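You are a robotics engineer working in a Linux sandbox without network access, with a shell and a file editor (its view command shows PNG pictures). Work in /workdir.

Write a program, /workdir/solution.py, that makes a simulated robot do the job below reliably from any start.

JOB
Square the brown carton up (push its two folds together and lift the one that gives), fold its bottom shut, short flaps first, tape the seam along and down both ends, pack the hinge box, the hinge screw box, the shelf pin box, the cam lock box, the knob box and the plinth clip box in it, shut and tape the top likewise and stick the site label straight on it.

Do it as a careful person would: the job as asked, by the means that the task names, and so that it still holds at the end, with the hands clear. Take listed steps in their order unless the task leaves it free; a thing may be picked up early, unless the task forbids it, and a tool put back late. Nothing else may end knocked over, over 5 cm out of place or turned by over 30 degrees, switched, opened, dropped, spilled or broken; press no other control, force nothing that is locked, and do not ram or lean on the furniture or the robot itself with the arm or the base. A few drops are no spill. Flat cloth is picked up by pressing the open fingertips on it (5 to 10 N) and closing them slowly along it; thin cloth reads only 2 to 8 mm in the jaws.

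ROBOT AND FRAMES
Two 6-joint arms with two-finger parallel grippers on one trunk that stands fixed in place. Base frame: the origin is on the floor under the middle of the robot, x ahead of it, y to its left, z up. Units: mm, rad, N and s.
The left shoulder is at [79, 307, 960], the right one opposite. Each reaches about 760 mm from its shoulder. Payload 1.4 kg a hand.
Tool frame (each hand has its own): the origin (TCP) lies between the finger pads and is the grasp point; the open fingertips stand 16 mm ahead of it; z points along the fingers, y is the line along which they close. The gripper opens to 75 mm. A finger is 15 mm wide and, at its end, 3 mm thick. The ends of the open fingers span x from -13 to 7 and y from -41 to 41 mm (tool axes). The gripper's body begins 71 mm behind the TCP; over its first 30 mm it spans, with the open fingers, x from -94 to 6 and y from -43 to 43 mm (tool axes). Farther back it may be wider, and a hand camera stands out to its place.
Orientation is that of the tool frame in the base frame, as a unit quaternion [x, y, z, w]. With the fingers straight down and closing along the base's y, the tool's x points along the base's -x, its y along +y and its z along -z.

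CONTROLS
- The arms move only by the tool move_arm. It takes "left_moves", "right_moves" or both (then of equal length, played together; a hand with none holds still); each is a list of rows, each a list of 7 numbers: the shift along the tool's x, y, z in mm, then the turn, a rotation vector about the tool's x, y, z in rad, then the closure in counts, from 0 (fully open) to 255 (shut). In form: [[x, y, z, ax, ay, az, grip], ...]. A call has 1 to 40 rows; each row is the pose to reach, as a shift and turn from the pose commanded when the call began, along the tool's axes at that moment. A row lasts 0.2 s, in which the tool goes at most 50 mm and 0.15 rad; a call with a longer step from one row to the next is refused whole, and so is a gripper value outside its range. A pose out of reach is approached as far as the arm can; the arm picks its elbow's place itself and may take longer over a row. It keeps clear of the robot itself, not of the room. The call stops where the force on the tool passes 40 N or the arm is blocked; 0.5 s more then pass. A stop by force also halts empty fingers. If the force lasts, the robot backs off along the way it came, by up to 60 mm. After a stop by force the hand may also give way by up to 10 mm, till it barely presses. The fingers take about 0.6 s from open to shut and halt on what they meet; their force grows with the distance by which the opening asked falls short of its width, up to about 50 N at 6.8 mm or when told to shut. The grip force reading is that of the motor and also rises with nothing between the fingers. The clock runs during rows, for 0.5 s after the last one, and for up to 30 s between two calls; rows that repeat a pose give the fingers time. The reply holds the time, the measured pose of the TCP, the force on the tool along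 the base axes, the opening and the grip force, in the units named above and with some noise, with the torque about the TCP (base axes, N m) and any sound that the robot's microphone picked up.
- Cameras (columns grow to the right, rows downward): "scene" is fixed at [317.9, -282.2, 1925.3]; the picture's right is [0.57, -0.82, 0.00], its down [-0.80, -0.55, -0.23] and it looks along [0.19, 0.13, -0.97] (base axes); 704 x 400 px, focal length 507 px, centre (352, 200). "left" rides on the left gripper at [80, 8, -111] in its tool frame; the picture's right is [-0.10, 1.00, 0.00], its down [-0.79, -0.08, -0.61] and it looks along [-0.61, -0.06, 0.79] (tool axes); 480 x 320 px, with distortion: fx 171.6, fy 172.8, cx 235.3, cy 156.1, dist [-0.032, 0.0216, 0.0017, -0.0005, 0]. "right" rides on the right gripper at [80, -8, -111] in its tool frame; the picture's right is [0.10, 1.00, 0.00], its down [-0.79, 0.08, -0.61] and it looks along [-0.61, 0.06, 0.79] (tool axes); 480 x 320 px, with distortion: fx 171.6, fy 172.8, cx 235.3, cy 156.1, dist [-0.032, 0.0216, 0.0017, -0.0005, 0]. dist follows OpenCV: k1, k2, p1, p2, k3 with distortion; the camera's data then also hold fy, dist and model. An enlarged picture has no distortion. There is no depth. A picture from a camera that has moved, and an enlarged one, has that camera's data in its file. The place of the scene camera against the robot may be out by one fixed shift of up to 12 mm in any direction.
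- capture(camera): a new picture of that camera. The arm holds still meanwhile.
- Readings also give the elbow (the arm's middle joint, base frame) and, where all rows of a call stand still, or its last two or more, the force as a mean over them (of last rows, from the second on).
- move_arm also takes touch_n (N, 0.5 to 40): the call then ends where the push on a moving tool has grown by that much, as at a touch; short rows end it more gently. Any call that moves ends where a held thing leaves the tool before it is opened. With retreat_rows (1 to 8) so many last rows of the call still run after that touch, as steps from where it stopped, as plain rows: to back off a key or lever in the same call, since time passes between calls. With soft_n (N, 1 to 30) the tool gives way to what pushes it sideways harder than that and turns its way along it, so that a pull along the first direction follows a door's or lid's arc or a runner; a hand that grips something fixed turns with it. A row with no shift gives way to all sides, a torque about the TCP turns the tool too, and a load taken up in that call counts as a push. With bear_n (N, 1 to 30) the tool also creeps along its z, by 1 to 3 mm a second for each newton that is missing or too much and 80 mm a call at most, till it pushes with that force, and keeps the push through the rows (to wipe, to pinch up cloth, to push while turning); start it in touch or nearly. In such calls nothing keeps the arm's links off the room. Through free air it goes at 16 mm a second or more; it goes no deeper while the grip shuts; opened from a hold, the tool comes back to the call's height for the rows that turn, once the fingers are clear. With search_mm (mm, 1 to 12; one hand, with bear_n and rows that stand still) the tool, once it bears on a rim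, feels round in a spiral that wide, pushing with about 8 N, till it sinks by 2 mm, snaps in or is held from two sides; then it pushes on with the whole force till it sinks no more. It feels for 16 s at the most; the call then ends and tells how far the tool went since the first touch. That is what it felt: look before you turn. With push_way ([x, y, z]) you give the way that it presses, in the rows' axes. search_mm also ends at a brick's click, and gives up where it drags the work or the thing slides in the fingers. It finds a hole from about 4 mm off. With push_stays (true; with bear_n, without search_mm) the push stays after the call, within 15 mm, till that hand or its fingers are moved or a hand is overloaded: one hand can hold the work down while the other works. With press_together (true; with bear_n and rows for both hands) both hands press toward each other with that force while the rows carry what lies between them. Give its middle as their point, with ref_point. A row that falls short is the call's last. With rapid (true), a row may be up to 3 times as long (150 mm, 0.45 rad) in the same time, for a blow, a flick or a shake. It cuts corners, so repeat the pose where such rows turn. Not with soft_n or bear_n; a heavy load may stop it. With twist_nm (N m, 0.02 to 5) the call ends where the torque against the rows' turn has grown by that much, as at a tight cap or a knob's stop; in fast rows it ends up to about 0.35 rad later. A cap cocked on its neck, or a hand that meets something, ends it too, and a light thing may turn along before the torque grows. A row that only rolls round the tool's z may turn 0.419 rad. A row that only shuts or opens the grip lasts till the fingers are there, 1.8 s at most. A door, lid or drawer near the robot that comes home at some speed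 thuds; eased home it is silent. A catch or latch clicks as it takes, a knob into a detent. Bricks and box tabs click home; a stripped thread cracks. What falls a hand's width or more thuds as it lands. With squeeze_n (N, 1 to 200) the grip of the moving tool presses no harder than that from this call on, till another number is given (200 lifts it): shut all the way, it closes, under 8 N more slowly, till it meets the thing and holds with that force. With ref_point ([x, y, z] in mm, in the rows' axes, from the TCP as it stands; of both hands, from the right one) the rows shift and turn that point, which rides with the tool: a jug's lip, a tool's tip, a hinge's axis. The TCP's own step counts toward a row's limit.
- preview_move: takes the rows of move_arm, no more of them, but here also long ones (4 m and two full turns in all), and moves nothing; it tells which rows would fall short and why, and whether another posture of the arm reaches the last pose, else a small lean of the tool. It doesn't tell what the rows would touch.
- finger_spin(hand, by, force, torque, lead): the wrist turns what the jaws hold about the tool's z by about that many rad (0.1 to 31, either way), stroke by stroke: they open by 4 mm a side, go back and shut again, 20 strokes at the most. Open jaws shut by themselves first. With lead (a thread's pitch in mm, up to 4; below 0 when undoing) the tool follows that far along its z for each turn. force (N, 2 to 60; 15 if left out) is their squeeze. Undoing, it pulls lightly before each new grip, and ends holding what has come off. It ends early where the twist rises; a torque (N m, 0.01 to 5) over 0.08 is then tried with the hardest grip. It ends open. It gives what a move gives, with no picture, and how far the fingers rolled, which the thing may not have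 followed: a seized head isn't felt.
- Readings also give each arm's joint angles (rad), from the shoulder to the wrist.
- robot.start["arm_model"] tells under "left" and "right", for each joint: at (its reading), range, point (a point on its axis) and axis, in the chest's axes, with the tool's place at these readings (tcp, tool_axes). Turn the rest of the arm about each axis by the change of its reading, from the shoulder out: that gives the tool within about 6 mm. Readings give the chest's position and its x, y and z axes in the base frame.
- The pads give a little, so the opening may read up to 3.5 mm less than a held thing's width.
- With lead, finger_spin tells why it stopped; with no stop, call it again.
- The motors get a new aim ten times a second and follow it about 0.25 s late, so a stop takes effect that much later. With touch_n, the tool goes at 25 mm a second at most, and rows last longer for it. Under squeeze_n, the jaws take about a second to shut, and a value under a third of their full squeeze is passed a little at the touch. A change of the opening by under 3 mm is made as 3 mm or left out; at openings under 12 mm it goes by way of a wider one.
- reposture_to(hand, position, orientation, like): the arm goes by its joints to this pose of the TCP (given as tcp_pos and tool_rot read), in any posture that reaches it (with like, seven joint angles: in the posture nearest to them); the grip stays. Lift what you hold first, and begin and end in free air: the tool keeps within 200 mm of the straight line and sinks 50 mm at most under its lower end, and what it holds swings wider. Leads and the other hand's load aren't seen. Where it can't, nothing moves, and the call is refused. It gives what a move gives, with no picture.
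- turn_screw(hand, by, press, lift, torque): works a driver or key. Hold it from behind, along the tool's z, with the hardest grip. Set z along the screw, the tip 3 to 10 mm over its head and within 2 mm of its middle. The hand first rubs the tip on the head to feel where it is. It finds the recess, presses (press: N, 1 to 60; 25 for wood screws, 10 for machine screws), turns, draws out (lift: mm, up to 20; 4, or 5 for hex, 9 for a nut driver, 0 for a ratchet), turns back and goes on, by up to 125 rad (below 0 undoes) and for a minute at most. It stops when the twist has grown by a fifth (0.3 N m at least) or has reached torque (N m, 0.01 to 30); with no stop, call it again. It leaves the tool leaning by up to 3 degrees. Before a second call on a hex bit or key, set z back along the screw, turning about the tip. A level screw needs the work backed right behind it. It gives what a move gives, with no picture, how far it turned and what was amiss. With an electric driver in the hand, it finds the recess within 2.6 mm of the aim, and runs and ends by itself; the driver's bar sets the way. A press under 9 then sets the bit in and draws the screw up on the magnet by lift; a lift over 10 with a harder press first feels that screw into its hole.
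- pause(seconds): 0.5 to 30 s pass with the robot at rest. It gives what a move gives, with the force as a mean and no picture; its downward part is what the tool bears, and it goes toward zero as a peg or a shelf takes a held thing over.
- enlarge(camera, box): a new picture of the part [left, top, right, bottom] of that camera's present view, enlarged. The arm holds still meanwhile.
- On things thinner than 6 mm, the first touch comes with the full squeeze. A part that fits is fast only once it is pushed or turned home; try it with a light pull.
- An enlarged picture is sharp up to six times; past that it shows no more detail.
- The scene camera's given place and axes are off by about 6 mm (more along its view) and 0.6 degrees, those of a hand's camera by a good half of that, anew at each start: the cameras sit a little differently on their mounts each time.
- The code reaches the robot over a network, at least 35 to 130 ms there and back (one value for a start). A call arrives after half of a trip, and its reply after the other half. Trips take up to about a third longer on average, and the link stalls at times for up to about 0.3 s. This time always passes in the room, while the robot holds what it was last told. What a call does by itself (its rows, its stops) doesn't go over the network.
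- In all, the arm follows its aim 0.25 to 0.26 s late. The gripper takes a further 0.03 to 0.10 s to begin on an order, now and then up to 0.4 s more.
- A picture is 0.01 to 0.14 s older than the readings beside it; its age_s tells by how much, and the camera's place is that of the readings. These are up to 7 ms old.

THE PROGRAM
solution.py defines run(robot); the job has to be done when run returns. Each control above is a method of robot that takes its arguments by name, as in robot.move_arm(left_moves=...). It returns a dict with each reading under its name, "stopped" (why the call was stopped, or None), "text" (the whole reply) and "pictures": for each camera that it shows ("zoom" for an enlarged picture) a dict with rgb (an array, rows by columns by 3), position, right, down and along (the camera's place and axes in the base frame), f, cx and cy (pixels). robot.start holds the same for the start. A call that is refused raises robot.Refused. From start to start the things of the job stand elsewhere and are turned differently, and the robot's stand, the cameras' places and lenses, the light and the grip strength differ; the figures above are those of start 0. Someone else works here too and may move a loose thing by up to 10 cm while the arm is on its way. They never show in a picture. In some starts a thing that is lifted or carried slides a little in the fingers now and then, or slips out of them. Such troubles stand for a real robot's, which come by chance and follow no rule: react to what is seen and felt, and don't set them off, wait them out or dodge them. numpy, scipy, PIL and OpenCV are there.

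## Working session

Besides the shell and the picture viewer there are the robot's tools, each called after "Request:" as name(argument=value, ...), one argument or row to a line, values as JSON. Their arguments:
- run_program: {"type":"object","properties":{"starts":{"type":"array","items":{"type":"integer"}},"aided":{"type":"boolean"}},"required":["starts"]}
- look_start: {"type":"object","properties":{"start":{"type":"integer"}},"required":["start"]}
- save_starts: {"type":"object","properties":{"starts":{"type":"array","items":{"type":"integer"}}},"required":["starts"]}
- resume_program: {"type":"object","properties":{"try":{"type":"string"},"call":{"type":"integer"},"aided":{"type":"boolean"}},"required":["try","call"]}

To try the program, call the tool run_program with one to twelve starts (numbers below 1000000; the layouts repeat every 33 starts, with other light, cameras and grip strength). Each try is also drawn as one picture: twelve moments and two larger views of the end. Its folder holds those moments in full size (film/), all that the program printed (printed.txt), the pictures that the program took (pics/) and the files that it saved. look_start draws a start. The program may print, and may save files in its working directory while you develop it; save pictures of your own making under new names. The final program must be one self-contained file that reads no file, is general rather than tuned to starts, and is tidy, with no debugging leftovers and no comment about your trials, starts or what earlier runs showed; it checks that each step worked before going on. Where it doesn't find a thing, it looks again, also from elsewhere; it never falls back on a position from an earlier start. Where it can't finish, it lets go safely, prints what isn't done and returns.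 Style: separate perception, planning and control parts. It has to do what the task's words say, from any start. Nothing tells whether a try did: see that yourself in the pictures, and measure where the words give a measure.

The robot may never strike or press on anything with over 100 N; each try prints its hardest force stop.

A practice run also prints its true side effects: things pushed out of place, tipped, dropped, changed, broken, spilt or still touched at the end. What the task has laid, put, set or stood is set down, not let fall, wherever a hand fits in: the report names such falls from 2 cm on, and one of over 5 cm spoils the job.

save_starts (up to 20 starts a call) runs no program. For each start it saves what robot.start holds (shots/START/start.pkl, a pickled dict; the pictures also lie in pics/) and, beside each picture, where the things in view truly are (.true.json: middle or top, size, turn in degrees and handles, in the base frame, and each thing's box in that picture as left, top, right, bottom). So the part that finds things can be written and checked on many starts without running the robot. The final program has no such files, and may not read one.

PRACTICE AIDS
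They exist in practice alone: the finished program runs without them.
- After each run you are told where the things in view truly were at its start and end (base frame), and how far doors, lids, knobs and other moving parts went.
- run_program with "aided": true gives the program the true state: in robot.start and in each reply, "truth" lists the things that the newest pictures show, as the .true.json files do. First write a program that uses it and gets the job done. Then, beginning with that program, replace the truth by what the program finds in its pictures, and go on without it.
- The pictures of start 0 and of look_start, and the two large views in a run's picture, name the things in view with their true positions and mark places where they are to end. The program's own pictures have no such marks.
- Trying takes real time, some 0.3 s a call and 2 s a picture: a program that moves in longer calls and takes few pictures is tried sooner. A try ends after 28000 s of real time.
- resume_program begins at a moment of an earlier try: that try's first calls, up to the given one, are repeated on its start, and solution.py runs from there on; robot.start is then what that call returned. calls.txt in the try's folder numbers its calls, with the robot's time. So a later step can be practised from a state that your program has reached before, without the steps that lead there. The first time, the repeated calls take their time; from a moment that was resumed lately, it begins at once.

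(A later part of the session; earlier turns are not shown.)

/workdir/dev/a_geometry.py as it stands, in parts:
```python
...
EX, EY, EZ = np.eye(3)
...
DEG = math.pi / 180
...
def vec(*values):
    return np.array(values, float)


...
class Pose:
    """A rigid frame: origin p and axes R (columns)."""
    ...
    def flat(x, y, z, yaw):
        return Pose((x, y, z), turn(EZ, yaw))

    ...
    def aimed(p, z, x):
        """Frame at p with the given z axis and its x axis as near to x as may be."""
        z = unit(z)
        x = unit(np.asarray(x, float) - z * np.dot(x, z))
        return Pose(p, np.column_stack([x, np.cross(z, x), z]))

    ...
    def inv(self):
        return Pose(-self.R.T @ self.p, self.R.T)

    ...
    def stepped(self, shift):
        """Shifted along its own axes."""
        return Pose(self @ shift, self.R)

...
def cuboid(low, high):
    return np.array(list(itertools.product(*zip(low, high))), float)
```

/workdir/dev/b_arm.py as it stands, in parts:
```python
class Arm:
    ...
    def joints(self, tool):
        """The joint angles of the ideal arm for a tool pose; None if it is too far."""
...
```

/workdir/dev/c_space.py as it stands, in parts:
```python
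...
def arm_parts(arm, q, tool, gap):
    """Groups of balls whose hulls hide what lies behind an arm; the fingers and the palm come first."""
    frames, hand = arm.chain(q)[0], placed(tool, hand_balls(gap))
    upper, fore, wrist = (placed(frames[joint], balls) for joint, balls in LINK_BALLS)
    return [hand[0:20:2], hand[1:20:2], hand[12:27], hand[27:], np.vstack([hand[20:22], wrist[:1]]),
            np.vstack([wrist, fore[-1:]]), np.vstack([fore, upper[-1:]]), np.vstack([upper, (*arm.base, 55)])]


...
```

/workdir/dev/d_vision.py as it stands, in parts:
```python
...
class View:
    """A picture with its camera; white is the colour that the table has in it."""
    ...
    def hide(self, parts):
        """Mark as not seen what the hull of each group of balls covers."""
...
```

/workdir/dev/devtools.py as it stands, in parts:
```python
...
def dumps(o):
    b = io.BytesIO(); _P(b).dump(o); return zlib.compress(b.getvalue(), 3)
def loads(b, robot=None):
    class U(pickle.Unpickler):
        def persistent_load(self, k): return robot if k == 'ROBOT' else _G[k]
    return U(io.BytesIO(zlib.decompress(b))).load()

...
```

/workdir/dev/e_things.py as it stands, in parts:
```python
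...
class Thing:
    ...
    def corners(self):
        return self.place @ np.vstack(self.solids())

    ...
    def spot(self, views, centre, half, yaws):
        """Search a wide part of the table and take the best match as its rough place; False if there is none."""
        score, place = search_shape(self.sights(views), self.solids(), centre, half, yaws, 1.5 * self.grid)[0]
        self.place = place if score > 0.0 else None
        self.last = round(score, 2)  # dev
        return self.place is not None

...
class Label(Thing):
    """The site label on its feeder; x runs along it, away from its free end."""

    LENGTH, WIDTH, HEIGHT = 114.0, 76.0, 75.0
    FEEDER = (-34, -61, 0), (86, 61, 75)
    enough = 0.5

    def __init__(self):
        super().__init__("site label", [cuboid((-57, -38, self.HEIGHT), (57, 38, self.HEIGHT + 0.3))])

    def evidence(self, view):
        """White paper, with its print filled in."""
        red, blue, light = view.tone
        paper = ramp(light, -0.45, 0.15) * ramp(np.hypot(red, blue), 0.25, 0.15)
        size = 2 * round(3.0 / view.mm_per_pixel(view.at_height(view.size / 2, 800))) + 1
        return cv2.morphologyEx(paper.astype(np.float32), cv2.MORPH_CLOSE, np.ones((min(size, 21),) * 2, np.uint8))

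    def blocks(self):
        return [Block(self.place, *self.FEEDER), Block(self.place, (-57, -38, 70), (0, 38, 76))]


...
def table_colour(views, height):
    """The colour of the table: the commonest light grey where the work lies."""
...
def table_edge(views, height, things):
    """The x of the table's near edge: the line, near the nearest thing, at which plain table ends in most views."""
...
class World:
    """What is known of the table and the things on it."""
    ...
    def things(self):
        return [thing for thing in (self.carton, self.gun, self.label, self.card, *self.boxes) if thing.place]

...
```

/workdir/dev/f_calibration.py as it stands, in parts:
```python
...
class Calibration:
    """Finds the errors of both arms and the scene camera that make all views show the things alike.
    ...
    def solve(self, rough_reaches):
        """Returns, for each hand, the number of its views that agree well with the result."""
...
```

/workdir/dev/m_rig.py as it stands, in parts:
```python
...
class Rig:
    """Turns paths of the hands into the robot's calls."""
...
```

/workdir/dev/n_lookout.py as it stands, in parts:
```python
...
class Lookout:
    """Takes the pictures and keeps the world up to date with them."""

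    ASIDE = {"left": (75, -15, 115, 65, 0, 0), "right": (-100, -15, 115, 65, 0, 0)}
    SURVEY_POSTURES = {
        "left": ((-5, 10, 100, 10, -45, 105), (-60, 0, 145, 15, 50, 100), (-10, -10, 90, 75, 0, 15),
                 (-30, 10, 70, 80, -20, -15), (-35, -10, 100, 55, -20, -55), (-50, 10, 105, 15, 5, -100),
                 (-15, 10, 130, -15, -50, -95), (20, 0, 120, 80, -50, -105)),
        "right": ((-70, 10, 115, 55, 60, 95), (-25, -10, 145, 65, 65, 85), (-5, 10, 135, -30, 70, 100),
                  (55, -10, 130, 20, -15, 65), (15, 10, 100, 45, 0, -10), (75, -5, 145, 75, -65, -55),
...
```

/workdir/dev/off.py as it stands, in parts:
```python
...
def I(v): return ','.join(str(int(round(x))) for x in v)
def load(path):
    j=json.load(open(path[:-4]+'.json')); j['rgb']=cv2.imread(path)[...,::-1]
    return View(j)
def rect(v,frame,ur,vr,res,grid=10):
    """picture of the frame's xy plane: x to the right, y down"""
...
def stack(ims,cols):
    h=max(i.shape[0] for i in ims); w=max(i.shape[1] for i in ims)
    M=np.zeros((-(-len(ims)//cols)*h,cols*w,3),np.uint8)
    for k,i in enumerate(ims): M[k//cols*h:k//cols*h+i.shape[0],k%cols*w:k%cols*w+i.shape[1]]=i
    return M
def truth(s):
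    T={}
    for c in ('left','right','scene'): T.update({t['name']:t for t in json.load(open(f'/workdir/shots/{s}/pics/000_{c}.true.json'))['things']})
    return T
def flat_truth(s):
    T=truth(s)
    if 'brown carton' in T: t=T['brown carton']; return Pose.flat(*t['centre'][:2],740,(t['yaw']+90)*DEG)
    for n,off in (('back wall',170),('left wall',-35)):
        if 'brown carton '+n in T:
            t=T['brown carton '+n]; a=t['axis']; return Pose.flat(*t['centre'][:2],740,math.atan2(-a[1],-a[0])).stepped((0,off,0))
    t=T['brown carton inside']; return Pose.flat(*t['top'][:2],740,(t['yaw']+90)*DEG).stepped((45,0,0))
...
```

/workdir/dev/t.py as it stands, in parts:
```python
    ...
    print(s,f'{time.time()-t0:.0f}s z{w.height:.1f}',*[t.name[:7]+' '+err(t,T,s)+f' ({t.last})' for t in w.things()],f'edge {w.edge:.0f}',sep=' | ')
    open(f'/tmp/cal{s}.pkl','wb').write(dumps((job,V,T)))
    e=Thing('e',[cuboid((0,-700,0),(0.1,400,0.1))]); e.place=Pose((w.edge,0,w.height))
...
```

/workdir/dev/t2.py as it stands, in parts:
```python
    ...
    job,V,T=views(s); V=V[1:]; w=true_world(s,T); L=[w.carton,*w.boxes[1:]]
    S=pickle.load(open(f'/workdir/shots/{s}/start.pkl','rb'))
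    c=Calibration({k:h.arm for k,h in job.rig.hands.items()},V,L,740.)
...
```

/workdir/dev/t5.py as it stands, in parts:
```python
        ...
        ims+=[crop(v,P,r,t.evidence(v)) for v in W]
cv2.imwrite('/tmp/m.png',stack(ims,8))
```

```bash
cd /workdir/dev_old; cat exp/lib2.py exp/lib3.py exp/g1.py exp/g4.py exp/lib4.py exp/h1.py; cat e_things.py; sed -n '/^def run/,$p' exp/f5.py
```

```text
def g(mm): return int(np.clip(255-3.4*mm,0,255))
def flap_point(K,o,half,a,r=60,off=5,shift=0):
    a*=DEG; return K@(o*(half-r*math.sin(a)+off*math.cos(a))+EZ*(r*math.cos(a)+off*math.sin(a))+shift)
def short_flaps(rig,B,K,look):
    BB=B+[Block(K.stepped((0,0,-47)),(190,270,272))]; sg=-1
    def R(a,lean,gap,r=56,off=2,dz=0):
        return tipat(flap_point(K,sg*EY,122,a,r,off,vec(-5,0,dz)),K.R@turn(EX,sg*lean*DEG)@hand((0,0,0),0,75).R).stepped((0,-sg*max(gap,4)/2,0)),g(gap)
    def S(y,z,gap,f=0,fy=0):
        p=tipat(K@(-15,sg*(122-y),z),K.R@hand((0,0,0),0,np.interp(z,(20,70),(85,75))).R); return pushing('right',p.stepped((0,sg*gap/2,0)),K.R@vec(0,fy,-f),p@TIP),g(gap)
    def L(y,z,pitch,fy=0,fz=0):
        p=tipat(K@(0,122-y,z),K.R@hand((0,0,0),-85,pitch).R); return pushing('left',p,K.R@vec(0,-fy,-fz),p@TIP)
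    rig.travel('right',R(0,0,50,100,25)[0],BB,g(50)); rig.move(right=R(0,0,50,56,25),speed=100)
    rig.move(right=R(0,0,0),settle=4,squeeze_n=25)
    rig.move(right=[R(a,a,0,dz=-min(6,a/2)) for a in (10,20,30,40,52)],speed=60,spin=.4)
    rig.travel('left',L(-30,-15,25),BB,SHUT); rig.move(left=L(-6,-15,25),speed=60)
    rig.move(right=[R(54,52,gp,dz=-6) for gp in (12,25,40,50)]+[R(65,30,50,dz=-8),R(80,10,50,dz=-10),R(100,0,50,dz=-12)],speed=60); look('100')
    rig.move(right=[R(75,0,50),R(40,0,50,80),S(38,78,70),S(38,20,70,2),S(40,-26,70,7),S(44,-26,52,7)],speed=80); look('straddle')
    rig.move(left=[L(-15,0,25),L(-15,65,25)])
    rig.move(left=[L(-4,65,25),L(12,63,25,3.5,1),L(35,57,25,4,2),L(55,42,30,3,3)],right=[S(44,-26,52,7,f) for f in (0,3.5,4,3)],speed=60); look('left50')
    rig.move(left=[L(66,20,42,1.5,4),L(62,0,58,0,4),L(52,-28,60,-2,4)],right=[S(44,-26,52,7,f) for f in (1.5,0,-2)],speed=60); look('left120')
    rig.move(left=[L(38,-42,62,-3,4),L(24,-50,64,-4,3),L(14,-52,66,-5,2)],right=[S(y,-28,gp,f,fy) for y,gp,f,fy in ((32,38,7,-3),(22,26,6,-4),(14,18,4,-5))],speed=30,settle=3); look('deep')
    rig.move(left=[L(35,-40,62),L(60,0,58),L(50,50,50),L(-30,80,45)],right=[S(25,-26,40),S(38,-20,70),S(38,20,70),S(38,98,70)],speed=100); look('back')
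def top_truth(rig,end='bottom'):
    rig.capture('scene'); T=rig.robot.truth
    if DRY: return Pose.flat(396,-200,927,0)
    t=T[f'brown carton front {end} flap']; a=vec(*t['axis']); a*=np.sign(a[1]); w=T['brown carton left wall']['now']*DEG
    K=Pose.flat(*t['pivot'],math.atan2(-a[0],a[1])); sg=1 if end=='bottom' else -1
    K=K.stepped((87*sg,-87*sg*math.cos(w),0)); log('   K',K.p,K.yaw/DEG,f'brown carton front {end} flap' in rig.robot.fresh)
    return K
def crease_long(rig,B,K,o,look,tilt=12):
    BB=B+[Block(K.stepped((0,0,-51)),(190,250,272))]
    def P(a,f=0,out=0):
        p=K@Pose((87*o,0,0),turn(EY,-o*a*DEG))@hand((0,97+out,68),-90,tilt); return pushing('left',p,-EZ*f)
    log('plan',[joint_room('left',P(a,f,out))/DEG for a,f,out in ((0,0,60),(0,10,0),(78,10,0),(36,0,60))])
    rig.travel('left',P(0,0,60),BB,g(40)); rig.move(left=P(0),speed=100)
    rig.move(left=SHUT,settle=4,squeeze_n=35); look('pinch')
    rig.move(left=[P(0,8)]+[P(a,10) for a in range(10,81,10)],speed=80,settle=2); look('80')
    rig.move(left=[P(a,f) for a,f in ((70,8),(60,5),(50,2),(40,0))],speed=80)
    rig.move(left=[g(30),g(30),P(38,0,60)],speed=100); look('out')
def pressing(K,z,f=0,x=0,y=70,h=-75,pitch=15,gap=45):
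    p=(K@hand((0,0,0),h,pitch)).moved(K.R@vec(x,y,z+2)).stepped((-7,0,-16)); return pushing('left',p,-EZ*f,p@(7,0,-10 if pitch<8 else 16)),g(gap)
def press_long(rig,B,K,look):
    BB=B+[Block(K.stepped((0,0,-56)),(190,250,262))]
    H=lambda z,f=0: pressing(K,z,f,12,55,-65,3,75)
    rig.travel('left',H(95)[0],BB,OPEN)
    rig.move(left=[H(70),H(55,6),H(35,10),pressing(K,20,11,5,60,-72,6,60),pressing(K,0,13),pressing(K,0,19)],speed=80,settle=1); look('pressed')
def gun_at(K,held,y,z,th,fy=0,fz=0,x=0):
    h=math.cos(th*DEG)*EY+math.sin(th*DEG)*EZ
    G=(K@Pose.aimed((x,y,z),-EX,-h)).stepped((-137,56,0)); tool=G@held.inv(); roller=G@(137,-56,0); W=EZ*4.5
    return pushing('right',tool,W+K.R@vec(0,fy,fz),roller,np.cross(G@(10,0,0)-roller,W))
def gun_log(rig,K,held):
    G=K.inv()@rig.at['right']@held; r=G@(137,-56,0)
    s='right'; q=arm_joints(s,rig.at[s]); dq=arm_joints(s,rig.aim[s])-q; pts,ax,_=arm_chain(s,q); w=vec(1,1,1,4,4,4)
    tau=dq*JOINT_STIFFNESS-np.cross(ax,K@G@(10,0,0)-pts)@(EZ*4.5)
    f=K.R.T@np.linalg.lstsq(np.cross(ax,K@r-pts)*w[:,None],tau*w,rcond=None)[0]
    t=rig.robot.truth.get('red tape gun')
    log('    roller',I(r),'th',round(math.atan2(-G.R[2,0],-G.R[1,0])/DEG),'push',f, 'true-read',I(K.inv()@t['centre']-G.p) if t and 'red tape gun' in rig.robot.fresh else '')
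GUN=np.array([(31+26*math.cos(a),5.5+26*math.sin(a),0,33) for a in np.arange(6)*60*DEG]+[(137,-56,z,14) for z in (-16,0,16)]+[(100,-35,-12,20)]+[(u,-16,0,17) for u in range(-45,-170,-30)])
def run(robot):
    rig,X=begin(robot); K=X['K']
    B=world7()+[Block(K.stepped((0,0,-56)),(190,250,262))]
    def look(tag,p,r=200):
        st(rig,tag,['right']); zoom(rig,p,r); log('   ',[n for n in rig.robot.fresh if 'carton' not in n])
    rig.travel('left',hand((380,150,1000),-30,45),B)
    G=Pose.flat(453,-515,769,1*DEG)
    H=G@hand((-50,-16,0),0,90)
    H=G@hand((-62,-16,0),0,75)
    rig.travel('right',H.moved((0,0,80)),B,g(55)); rig.move(right=H,speed=120,settle=1); rig.capture('right')
    rig.move(right=SHUT,settle=4,squeeze_n=200); look('shut',G.p)
    rig.move(right=H.moved((0,0,50)),speed=60,settle=4); look('lift',G.p); log(rig.force['right'],rig.moment['right']*1000); rig.capture('right')
    G2=Pose.flat(390,-520,769,60*DEG); H2=G2@G.inv()@H
    rig.move(right=[H2.moved((0,0,50)),H2.moved((0,0,2))],speed=80,settle=2); st(rig,'laid',['right'])
    rig.move(right=[g(55)]*3+[H2.moved((0,0,100))]); look('free',G2.p)
    H=G2@hand((-45,-16,0),180,100)
    rig.travel('right',H.moved((0,0,80)),B); rig.move(right=H,speed=120,settle=1); rig.capture('right')
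    rig.move(right=SHUT,settle=4); look('shut',G2.p); rig.capture('right')
    held=H.inv()@G2
    rig.move(right=H.moved((0,0,70)),speed=60,settle=4); look('lift',G2.p); log(rig.force['right'],rig.moment['right']*1000); rig.capture('right')
    P=hand((450,-470,1080),0,10)
    rig.move(right=[H.moved((0,0,170)),P],settle=4); look('hang',P.p-EZ*80); log(rig.force['right'],rig.moment['right']*1000); rig.capture('right')
    checkpoint(rig,'hang',held=held,K=K)
def run(robot):
    rig,X=begin(robot); K=X['K']; held=X['held']; rig.load['right']=placed(held,GUN)
    def look(tag,p=(410,-180,930),r=130):
        log(tag,'left',rig.force['left'],force_of(rig,'left')); zoom(rig,p,r); gun_log(rig,K,held); carton_truth(rig)
    A=lambda *a,**k: gun_at(K,held,*a,**k,x=-8)
    def F(z,f,x=64):
        c=vec(7,-37.5,16); p=(K@hand((x,75,z+2),-105,15,-60)).stepped(-c); return pushing('left',p,-EZ*f,p@c),OPEN
    for th in (45,55,65,75): log('plan',th,joint_room('left',F(0,0)[0])/DEG,[round(clearance(arm_balls('left',arm_joints('left',F(0,0)[0]),hand_balls(0)),[],arm_balls('right',arm_joints('right',A(y,z,th,0,-4.5)),rig.shape('right')))) for y,z in ((25,12),(80,12),(150,12),(140,-50))])
    rig.move(right=[A(-190,20,82),A(-140,-48,82)],speed=100)
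    rig.move(right=[A(-121,-48,82),A(-121,-48,82,5.3)],speed=50,settle=1); look('touch')
    rig.move(right=[A(-121,-8,82,5.3,2)],speed=40,settle=1); look('up')
    rig.move(right=[A(-121,-4,82,0),A(-125,22,80),A(-97,22,76),A(-97,11,76),A(-97,11,76,0,-7)],speed=60,settle=1); look('corner')
    rig.move(right=[A(-60,11,72,2,-7),A(15,11,70,2,-7)],speed=70,settle=1); look('mid')
    rig.move(left=[pressing(K,0,5),pressing(K,25,0),pressing(K,50,0,60,90,-85,15,75),F(60,0,75),F(10,0,75),F(0,0),F(0,18)],speed=120,settle=1); look('moved')
    checkpoint(rig,'moved',held=held,K=K)
    rig.move(right=[A(118,10,68,2,-6)],speed=60,settle=1); look('edge')
    rig.move(right=[A(118,10,68),A(125,20,68),A(160,15,68),A(160,-12,68),A(142,-12,68),A(142,-12,68,-5.3)],speed=60,settle=1); look('wall')
    for z in (-25,-38,-50):
        rig.move(right=[A(142,z,68,-5.3,-2)],speed=40,settle=1); look('down')
    rig.move(right=[A(142,-50,68),A(180,-40,68),A(190,90,75)],speed=80); rig.move(right=A(-260,110,90),left=[F(0,0),F(30,0),pressing(K,60,0,y=260)]); look('end'); zoom(rig,K@(0,120,-10),45); zoom(rig,K@(0,-120,-10),45)
    rig.move(left=K@hand((0,230,20),-90,0)); rig.capture('left')
def slide(rig,B,K,K1,look,f=8):
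    """open fingertips on the closed top"""
    BB=B+[Block(K.stepped((0,0,-90)),(182,252,186))]
    def poses(o): return [k@hand((0,0,0),0,o[0],o[1]).stepped(-TIP).moved((0,0,z)) for k in (K,K1) for z in (2,40)]
    o,e=choose('right',list(itertools.product((90,80,70),(0,))),poses,hand_balls(75),B,None,lambda o:(90-o[0])*.02); log('plan slide',o,e)
    P=poses(o); F=lambda p: pushing('right',p,-EZ*f,p@TIP)
    rig.travel('right',P[1],BB,OPEN)
    rig.move(right=[P[0],F(P[0])]+[F(P[0].toward(P[2],t)) for t in (.3,.6,1)],speed=80,spin=.4,settle=1); look('slid')
    rig.move(right=[P[2],P[3]],speed=100)
def lay_down(rig,B,K,foot,look,f=6,u=22,v=30):
    """K: closed face centre; foot: frame of the far foot edge when it is set down"""
    def hold(side,F,x,z,o,off=0,f=0,up=0):
        sg=1 if side=='left' else -1; da,p,r=o
        R=F.R@hand((0,0,0),-sg*(90-da),p,r).R
        c=vec(7*np.sign(-sg*(F.R.T@R)[1,0]),-37.5*np.sign(R[2,1]),16); at=F@(x,(124+off)*sg,z)
        return pushing(side,Pose(at-R@c,R),F.R@vec(0,-sg*f,up),at)
    F0=K.stepped((87,0,-187))
    def piv(t): t*=DEG; a,b=-(174-u),187-v; return a*math.cos(t)+b*math.sin(t),-a*math.sin(t)+b*math.cos(t)
    path=[(F0,*piv(0)),(F0,*piv(15)),(F0,piv(25)[0],225),(foot,piv(52)[0],235),(foot,*piv(56)),(foot,*piv(70)),(foot,*piv(80)),(foot,*piv(90))]
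    O={}
    for side in SIDES:
        O[side],e=choose(side,list(itertools.product((0,10,20,30),(30,40,50),(90,-90))),lambda o:[hold(side,*p,o) for p in path],hand_balls(75),B,None,lambda o:o[0]*.01); log('plan',side,O[side],e)
    def both(L,**k): return rig.move(**{s:[hold(s,*p,O[s],*a) for p,*a in L] for s in SIDES},**k)
    BB=B+[Block(K.stepped((0,0,-92)),(182,252,190))]
    for s in ('right','left'): rig.travel(s,hold(s,*path[0],O[s],35),BB,OPEN)
    both([(path[0],12),(path[0],-2),(path[0],0,f)],speed=40,settle=2); look('sq')
    both([(p,0,f,.6) for p in path[1:3]],speed=100,settle=2); look('up')
    both([(p,0,f,.6) for p in path[3:4]],speed=100,settle=2); look('hang')
    both([(p,0,f,0) for p in path[4:6]],speed=80,settle=2); look('70')
    both([(p,0,f,0) for p in path[6:]]+[(path[-1],0,f,-1)],speed=80,settle=2); look('90')
    both([(path[-1],0,0),(path[-1],40)],speed=80); look('free')
def run(robot):
    rig,X=begin(robot); held=X['held']; rig.robot.n=161
    if DRY: rig.at['right']=gun_at(X['K'],held,-260,110,90); rig.at['left']=X['K']@hand((0,230,20),-90,0)
    at=dict(rig.at)
    for s in SIDES: rig.jump(s,at[s])
    rig.load['right']=placed(held,GUN)
    K=Pose.flat(403,-171,927,12*DEG)
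    B=world7(); BB=B+[Block(K.stepped((0,0,-90)),(190,250,190))]
    def look(tag): st(rig,tag); zoom(rig,(410,-200,860),230); carton_truth(rig)
    rig.travel('left',hand((380,150,1000),-30,45),BB)
    G2=Pose.flat(410,-580,769,60*DEG); H=G2@held.inv()
    rig.travel('right',H.moved((0,0,70)),BB); rig.move(right=H.moved((0,0,2)),speed=60,settle=2)
    rig.move(right=[g(55)]*3+[H.moved((0,0,100))]); rig.load['right']=np.zeros((0,4))
    B+=[Block(G2.stepped((-10,0,0)),(330,125,58))]
    K1=Pose.flat(430,-230,927,-6*DEG)
    slide(rig,B,K,K1,look)
    rig.move(right=hand((330,-480,1050),0,70)); K=K1 if DRY else top_truth(rig)
    checkpoint(rig,'taped',K=K)
    foot=K.stepped((-70,0,-187))
    lay_down(rig,B,K,foot,look)
    checkpoint(rig,'lying',foot=foot)


# ======================================================================================
# Perception: the things of the job
# ======================================================================================

BOXES = {"knob box": ("black", (76, 46, 38)), "hinge box": ("blue", (78, 52, 36)),
         "cam lock box": ("green", (74, 50, 34)), "plinth clip box": ("orange", (68, 44, 34)),
         "hinge screw box": ("red", (70, 46, 32)), "shelf pin box": ("yellow", (62, 42, 28))}


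def table_colour(view, height):
    """The colour of the table: the commonest light grey where the work lies."""
    pixels = view.project(plane_grid(Pose((500, -170, height)), (130, 420), 6))
    colours = sample(view.rgb, pixels)[sample(view.hidden, pixels, 1.0) < 0.1].astype(float)
    grey = colours[(np.ptp(colours, axis=1) < 0.27 * colours.max(1)) & (colours.max(1) > 60)]
    return np.median(grey, 0) if len(grey) > 200 else None


def box_evidence(view, name):
    """A box's colour, with the gaps that its printed label leaves filled."""
    colour = view.likeness(BOXES[name][0])
    return np.maximum(colour, 0.8 * ndimage.binary_fill_holes(colour > 0.3)).astype(np.float32)


def find_box(views, name, centre, half):
    """The frame under a box (x along its length) that stands near this place; None if it isn't seen."""
    length, width, height = BOXES[name][1]
    solid = cuboid((-length / 2, -width / 2, 0), (length / 2, width / 2, height))
    sights = [(view, box_evidence(view, name)) for view in views]
    fits = []
    for sight in sights:
        for frame in search_shape(*sight, [solid], centre, half, np.arange(0, 180, 15) * DEG)[:3]:
            fits.append(fit_shape(sights, lambda v: [Pose.flat(v[0], v[1], centre[2], v[2]) @ solid],
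                                  (*frame.p[:2], frame.yaw), (30, 30, 0.6), spacing=4.0))
    best = max(fits, key=lambda fit: fit.agreement - 0.03 * fit.spread[:2].max())
    return Pose.flat(*best.values[:2], centre[2], best.values[2]), best
def run(robot):
    rig,X=begin(robot); K=X['K']
    B=world7()+[Block(Pose((440,-525,769)),(330,125,58))]
    def look(tag,z=True):
        st(rig,tag,['left']); zoom(rig,(400,-170,900),190); carton_truth(rig)
    rig.move(right=hand((330,-480,1000),-30,80))
    crease_long(rig,B,K,1,look); K=top_truth(rig)
    crease_long(rig,B,K,-1,look); K=top_truth(rig)
    checkpoint(rig,'long',K=K)
    press_long(rig,B,K,look)
    checkpoint(rig,'pressed',K=top_truth(rig))
```

```bash
cd /workdir/dev_old; cat exp/e3.py s6.py; ls ../runs | head -30 | tr '\n' ' '; grep -l "met" ../runs/*/log.txt; cat ../runs/012_start7/log.txt | cut -c1-220 | head -40
```

```text
def run(robot):
    rig,X=begin(robot); C=X['C']
    mid=C@(0,-60,80)
    def L(y,z,f=0,up=0,lean=20): return pushing('left',tipat(C@(0,y,z),C.R@turn(EX,-lean*DEG)@hand((0,0,0),0,80,0).R),C.R@vec(0,-f,up),C@(0,y,z))
    def R(y,z,f=0,up=0,lean=4): return pushing('right',tipat(C@(0,y,z),C.R@turn(EX,lean*DEG)@hand((0,0,0),0,88,0).R),C.R@vec(0,f,up),C@(0,y,z))
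    tip=lambda s: C.inv()@(rig.at[s]@TIP)
    def tips(tag): log(tag,'tips',I(tip('left')),I(tip('right')),'F',I(rig.force['left']),I(rig.force['right']))
    zl,zr,yl,yr=1.7,-0.3,135,-280
    seq=((12,0),(12,16),(25,16),(25,16),(25,16),(24,30))
    rig.move(left=[L(yl,zl,f-2,-8) for f,h in seq],right=[R(yr,zr+1+h,f,0.5-f*h/410) for f,h in seq],speed=60); tips('pop')
    hy=yr+174
    def arc(a,f=None):
        y,z=hy-170*math.cos(a*DEG),4+170*math.sin(a*DEG)
        d=vec(hy+240-y,4-z); lever=170*240*math.sin(a*DEG)/np.linalg.norm(d)
        f=min(20,450/lever) if f is None else f; d=unit(d)*f
        return R(y-5,z-10,d[0],d[1]-(1.0 if f else 0),np.interp(a,[12,70,120],[4,0,-5]))
    rig.move(left=L(yl,zl,5,-8,45),right=arc(20),speed=100,settle=2); tips('20'); zoom(rig,mid,200); carton_truth(rig)
    last=20
    for a in (50,90,120):
        rig.move(right=chk('right',[arc(x) for x in np.linspace(last,a,abs(a-last)//5+1)]),speed=80,settle=3); last=a
        tips(f'arc {a}'); zoom(rig,mid,200); carton_truth(rig)
    rig.move(right=[arc(x,0) for x in np.linspace(120,75,10)]+[R(-200,230)],speed=80); zoom(rig,mid,200); carton_truth(rig)
    rig.move(left=L(yl+50,150,0,0,40)); zoom(rig,mid,200); carton_truth(rig)
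    checkpoint(rig,'sq',C=C)
    rig.robot.pause(seconds=20); zoom(rig,mid,200); carton_truth(rig)
exec(open('off.py').read())
import itertools
GUN=np.array([(31+26*math.cos(a),5.5+26*math.sin(a),0,33) for a in np.arange(6)*60*DEG]+[(137,-56,z,14) for z in (-16,0,16)]+[(100,-35,-12,20)]+[(u,-16,0,17) for u in range(-45,-170,-30)])
def tool(K,held,y,z,th):
    h=math.cos(th*DEG)*EY+math.sin(th*DEG)*EZ
    return (K@Pose.aimed((0,y,z),-EX,-h)).stepped((-137,56,0))@held.inv()
B=[Block(Pose((550,-100,690)),(700,1200,100)),Block(Pose((0,0,850)),(330,800,100))]+[Block(Pose((60,y,930)),(110,110,120)) for y in (300,-300)]+[Block(Pose((-35,0,1200)),(70,70,800))]
for gp in (110,):
  held=hand((-45,-16,0),180,gp).inv(); shape=np.vstack([hand_balls(22),placed(held,GUN)])
  for c in ((400,-200),(400,-260),(480,-230),(480,-290)):
    for top in (927,842):
      out=[]
      for yaw in (10,17,24,31,38):
        K=Pose.flat(*c,top,yaw*DEG)
        P=[tool(K,held,*a) for a in ((-165,-50,82),(-136,20,82),(0,14,70),(60,14,55),(136,14,42),(140,-55,40),(136,-55,58))]
        room=min(joint_room('right',p) for p in P)/DEG
        if room<-20: out.append(f'{yaw}: X'); continue
        RB=[arm_balls('right',arm_joints('right',p),shape) for p in P]; own=min(clearance(b,B) for b in RB)
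        o,e=choose('left',list(itertools.product((-105,-95,-115,-125),(15,5,30),(-60,-45))),lambda o:[(K@hand((64,75,2),*o)).stepped((-7,37.5,-16))],hand_balls(75),B,np.vstack(RB[2:]),lambda o:0)
        out.append(f'{yaw}: r{room:.0f} c{own:.0f} L{e:.1f}{o}'.replace(', ',','))
      print(gp,c,top,' | '.join(out))
002_start9 003_start10 004_start9 005_start10 006_start7 007_start7 008_start7 009_start7 010_start7 011_start7 012_start7 013_start7 014_start7 015_start7 016_start7 017_start7 018_start7 019_start7 020_start7 021_start7 022_start7 023_start7 024_start7 025_start7 026_start7 027_start7 028_start7 029_start7 030_start7 031_start7 ../runs/009_start7/log.txt
../runs/020_start7/log.txt
../runs/021_start7/log.txt
../runs/022_start7/log.txt
../runs/023_start7/log.txt
../runs/024_start7/log.txt
../runs/045_start7/log.txt
../runs/047_start7/log.txt
pop tips -2,127,3 7,-269,32 F -1,18,7 1,-21,0
20 tips 0,139,2 3,-264,47 F 0,7,10 1,-12,0
    truth: carton [412.0, -104.0, 742.0] yaw -90.0 tilt 0, bw 162, lbf -0, ltf -0, lw 18.3, rbf -0, rw 18.3
arc 50 tips 0,139,2 5,-222,120 F -1,7,9 2,-6,2
    truth: carton [412.0, -104.0, 742.0] yaw -90.0 tilt 0, bw 133, lbf 0, ltf -0, lw 47.2, rbf -0, rtf -0, rw 47.2
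arc 90 tips 0,139,2 3,-105,161 F 0,6,9 -3,-2,0
    truth: carton [412.0, -105.0, 743.0] yaw -90.0 tilt 1, btf -0, bw 87.5, lbf 0, ltf -0, lw 92.5, rbf -0, rw 92.5
arc 120 tips 0,139,2 0,-32,137 F 0,6,9 -3,-4,0
    truth: carton [411.0, -128.0, 750.0] yaw -91.0 tilt 4, bw 49.7, lbf 0, ltf 0, lw 130, rbf -0, rtf -0, rw 130
    truth: carton [410.0, -119.0, 742.0] yaw -91.0 tilt 0, bw 115, fbf 0.1, ftf 0.1, lbf 0, ltf 0, lw 64.8, rw 64.8
    truth: carton [410.0, -119.0, 742.0] yaw -91.0 tilt 0, bbf 0, btf -0, bw 115, lbf 0, ltf 0, lw 64.7, rw 64.7
== checkpoint sq call 21
    truth: carton [410.0, -119.0, 742.0] yaw -91.0 tilt 0, bbf 0, btf -0, bw 115, lbf 0, ltf 0, lw 64.7, rw 64.7
```

```bash
cd /workdir/dev; cat > mklay.py <<'E'
from off import *
W={};ims=[]
for s in range(20):
    T=truth(s); w=World(); w.carton.place=flat_truth(s).stepped((0,-85,0))
    if os.path.exists(f'/tmp/cal{s}.pkl'): T=loads(open(f'/tmp/cal{s}.pkl','rb').read())[2]
    for b in w.boxes:
        if b.name in T: b.place=Pose.flat(*T[b.name]['centre'][:2],740,(T[b.name]['yaw']+90)*DEG)
    t=T['site label']; w.label.place=Pose.flat(*t['centre'][:2],740,(t['yaw']+90)*DEG)
    class R: start=pickle.load(open(f'/workdir/shots/{s}/start.pkl','rb'))
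    rig=Rig(R); V=[View(R.start['pictures'][c],c) for c in ('scene','right','left')]
    for v in V:
        for h in rig.hands.values():
            p=arm_parts(h.arm,h.arm.joints(h.read),h.read,75); v.hide(p[:3] if h.side==v.camera else p)
        v.white=table_colour([v],740)
    L=[t for t in (w.carton,w.label,*w.boxes[1:]) if t.place]
    c=Calibration({k:h.arm for k,h in rig.hands.items()},V[:1],L)
    for t in L: c.spread[c.slots[t]]=(0.1,0.1,0.001)
    c.spread[c.slots['height']]=0.01; c.solve((40,))
    if 'red tape gun' in T: g=T['red tape gun']; w.gun.place=Pose.flat(*g['centre'][:2],740,g['yaw']*DEG).stepped((4.5,3.5,0))
    else: w.gun.spot(V[:2],vec(500,-610,740),(220,200),Lookout.SLIGHT_YAW)
    if 'leaflet' in T: t=T['leaflet']; w.card.place=Pose.flat(*t['centre'][:2],740,(t['yaw']+90)*DEG).stepped((-93,0,0))
    else: w.card.spot(V[:2],vec(700,-250,740),(250,280),Lookout.SLIGHT_YAW/2)
    w.edge={9:230,18:200}.get(s) or table_edge(V[:1],740,w.things()); w.surveyed=True; W[s]=w
    fr=Pose.aimed((0,0,740),-EZ,-EY); im=rect(V[0],fr,(-560,1000),(-1000,-120),4,0)
    px=lambda P:(((fr.inv()@P)[:,:2]+(560,1000))/4).astype(np.int32)
    for t in w.things(): cv2.polylines(im,[cv2.convexHull(px(t.corners() if t is not w.card else t.place@cuboid((0,-210,0),(1,210,0))))],True,(0,255,0))
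    cv2.polylines(im,[px(np.array([(w.edge,500,0),(w.edge,w.gun.place.p[1]-150,0),(900,w.gun.place.p[1]-150,0)]))],False,(0,0,255)); cv2.putText(im,str(s),(5,20),0,.7,(0,255,255),2); ims.append(im)
    print(s,*[f'{I(t.place.p[:2])}/{t.place.yaw/DEG:.0f}' for t in (w.carton,w.gun,w.card)],round(w.edge),len(w.things()),end=' ; ')
open('layouts.pkl','wb').write(dumps(W)); cv2.imwrite('/tmp/m.png',stack(ims,4))
E
python3 mklay.py
```

```text
0 545,-355/0 567,-662/2 814,-430/0 351 10 ; 1 381,-180/-3 434,-490/-24 670,-178/8 200 10 ; 2 502,-322/14 596,-574/24 784,-424/4 351 10 ; 3 524,-350/4 620,-622/-8 820,-364/-4 350 10 ; 4 477,-303/-0 501,-590/12 685,-231/-2 301 10 ; 5 495,-264/3 536,-568/-16 730,-388/0 251 10 ; 6 444,-298/-10 459,-584/20 676,-304/0 249 10 ; 7 411,-205/-0 457,-511/1 680,-265/3 252 10 ; 8 488,-220/21 548,-508/-16 754,-214/8 303 10 ; 9 443,-313/1 448,-601/5 634,-472/0 230 10 ; Traceback (most recent call last):
  File "/workdir/dev/mklay.py", line 5, in <module>
    if os.path.exists(f'/tmp/cal{s}.pkl'): T=loads(open(f'/tmp/cal{s}.pkl','rb').read())[2]
                                             ~~~~~^^^^^^^^^^^^^^^^^^^^^^^^^^^^^^^^^^^^^^
  File "devtools", line 38, in loads
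    exec(compile(open('/workdir/dev/devtools.py').read(),'devtools','exec'))
                            ~~~~~~~^~~~~~~~~~~
zlib.error: Error -3 while decompressing data: incorrect header check
```

View /tmp/m.png

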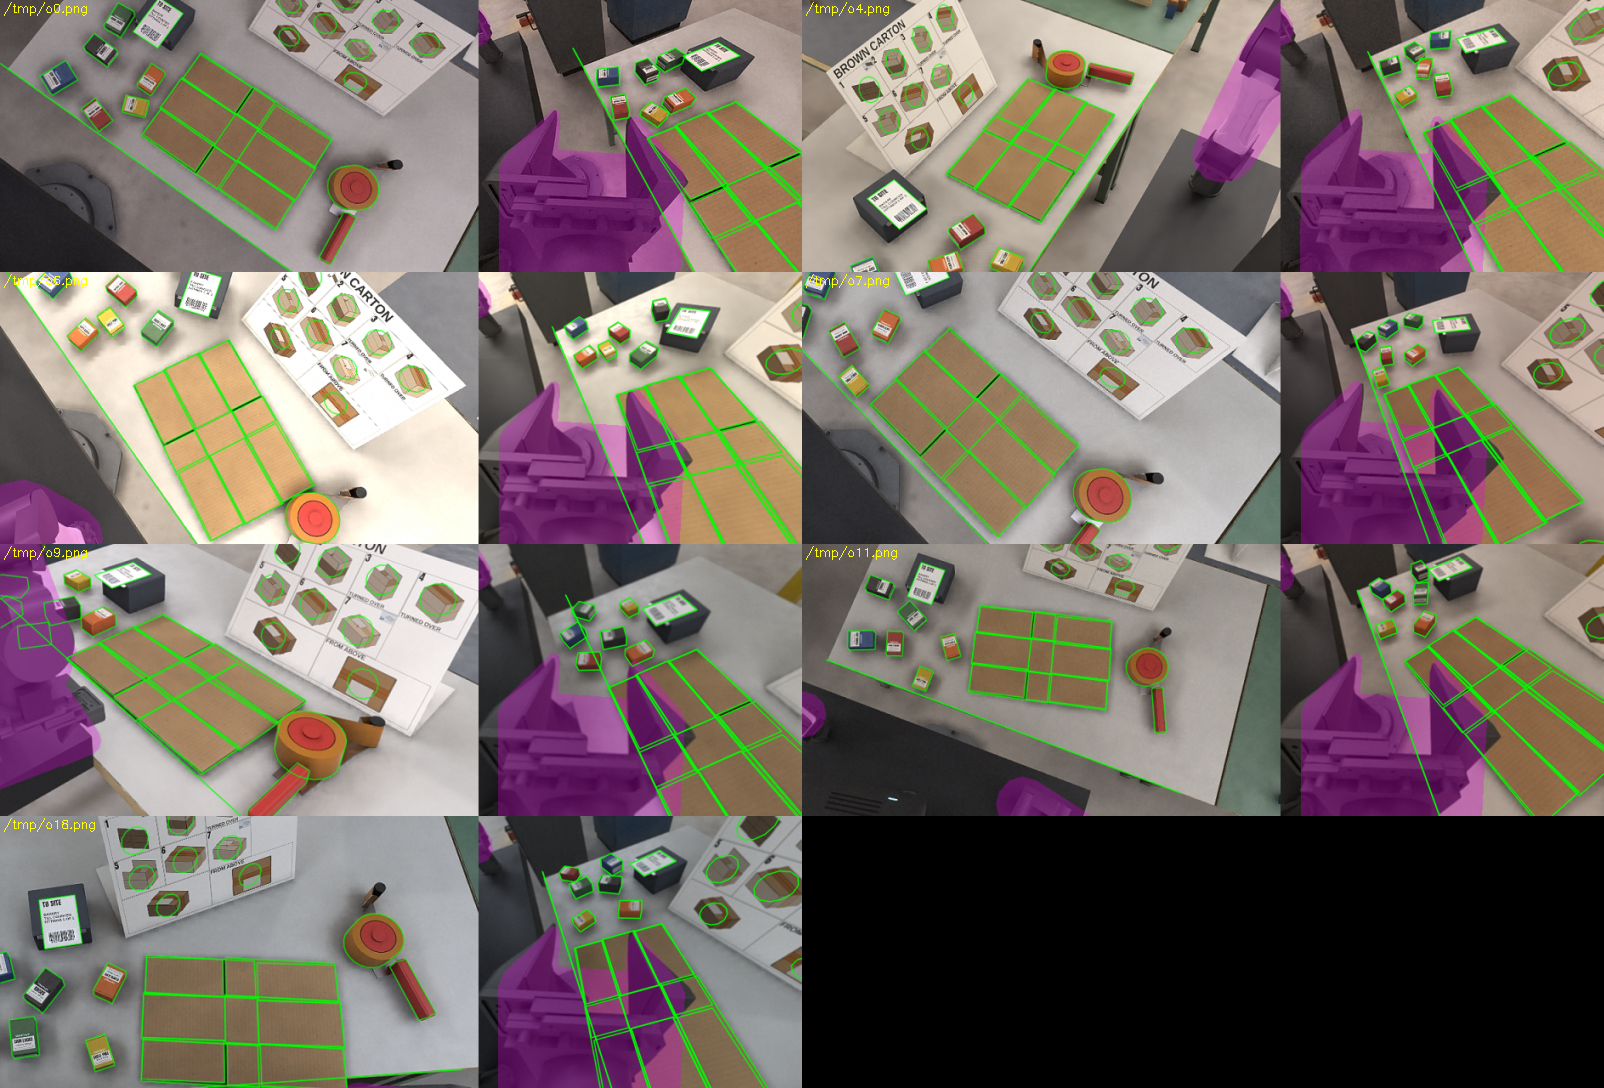

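```bash
cd /workdir/dev; rm /tmp/cal10.pkl; python3 mklay.py | cut -d';' -f11-
```

```text
 10 495,-355/-0 518,-652/8 766,-430/0 300 10 ; 11 487,-207/13 527,-522/19 742,-274/4 252 10 ; 12 544,-259/26 578,-556/-8 784,-382/4 349 10 ; Traceback (most recent call last):
  File "/workdir/dev/mklay.py", line 5, in <module>
    if os.path.exists(f'/tmp/cal{s}.pkl'): T=loads(open(f'/tmp/cal{s}.pkl','rb').read())[2]
                                             ~~~~~^^^^^^^^^^^^^^^^^^^^^^^^^^^^^^^^^^^^^^
  File "devtools", line 38, in loads
    exec(compile(open('/workdir/dev/devtools.py').read(),'devtools','exec'))
                            ~~~~~~~^~~~~~~~~~~
zlib.error: Error -3 while decompressing data: incorrect header check
```

```bash
cd /workdir/dev; sed -i "s|if os.path.exists(f'/tmp/cal{s}.pkl')|if s in (0,4,6,7,9,11,18)|" mklay.py; python3 mklay.py | cut -d';' -f14-
```

```text
 13 395,-305/-0 422,-616/0 664,-376/0 200 10 ; 14 528,-313/-10 566,-646/32 808,-316/0 351 10 ; 15 445,-205/-0 470,-514/0 712,-280/0 250 10 ; 16 534,-343/19 566,-658/24 766,-472/8 301 10 ; 17 456,-343/-8 422,-664/0 664,-430/0 202 10 ; 18 331,-268/-7 450,-585/14 601,-241/17 200 10 ; 19 500,-283/20 572,-538/16 766,-400/4 300 10 ; 
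```

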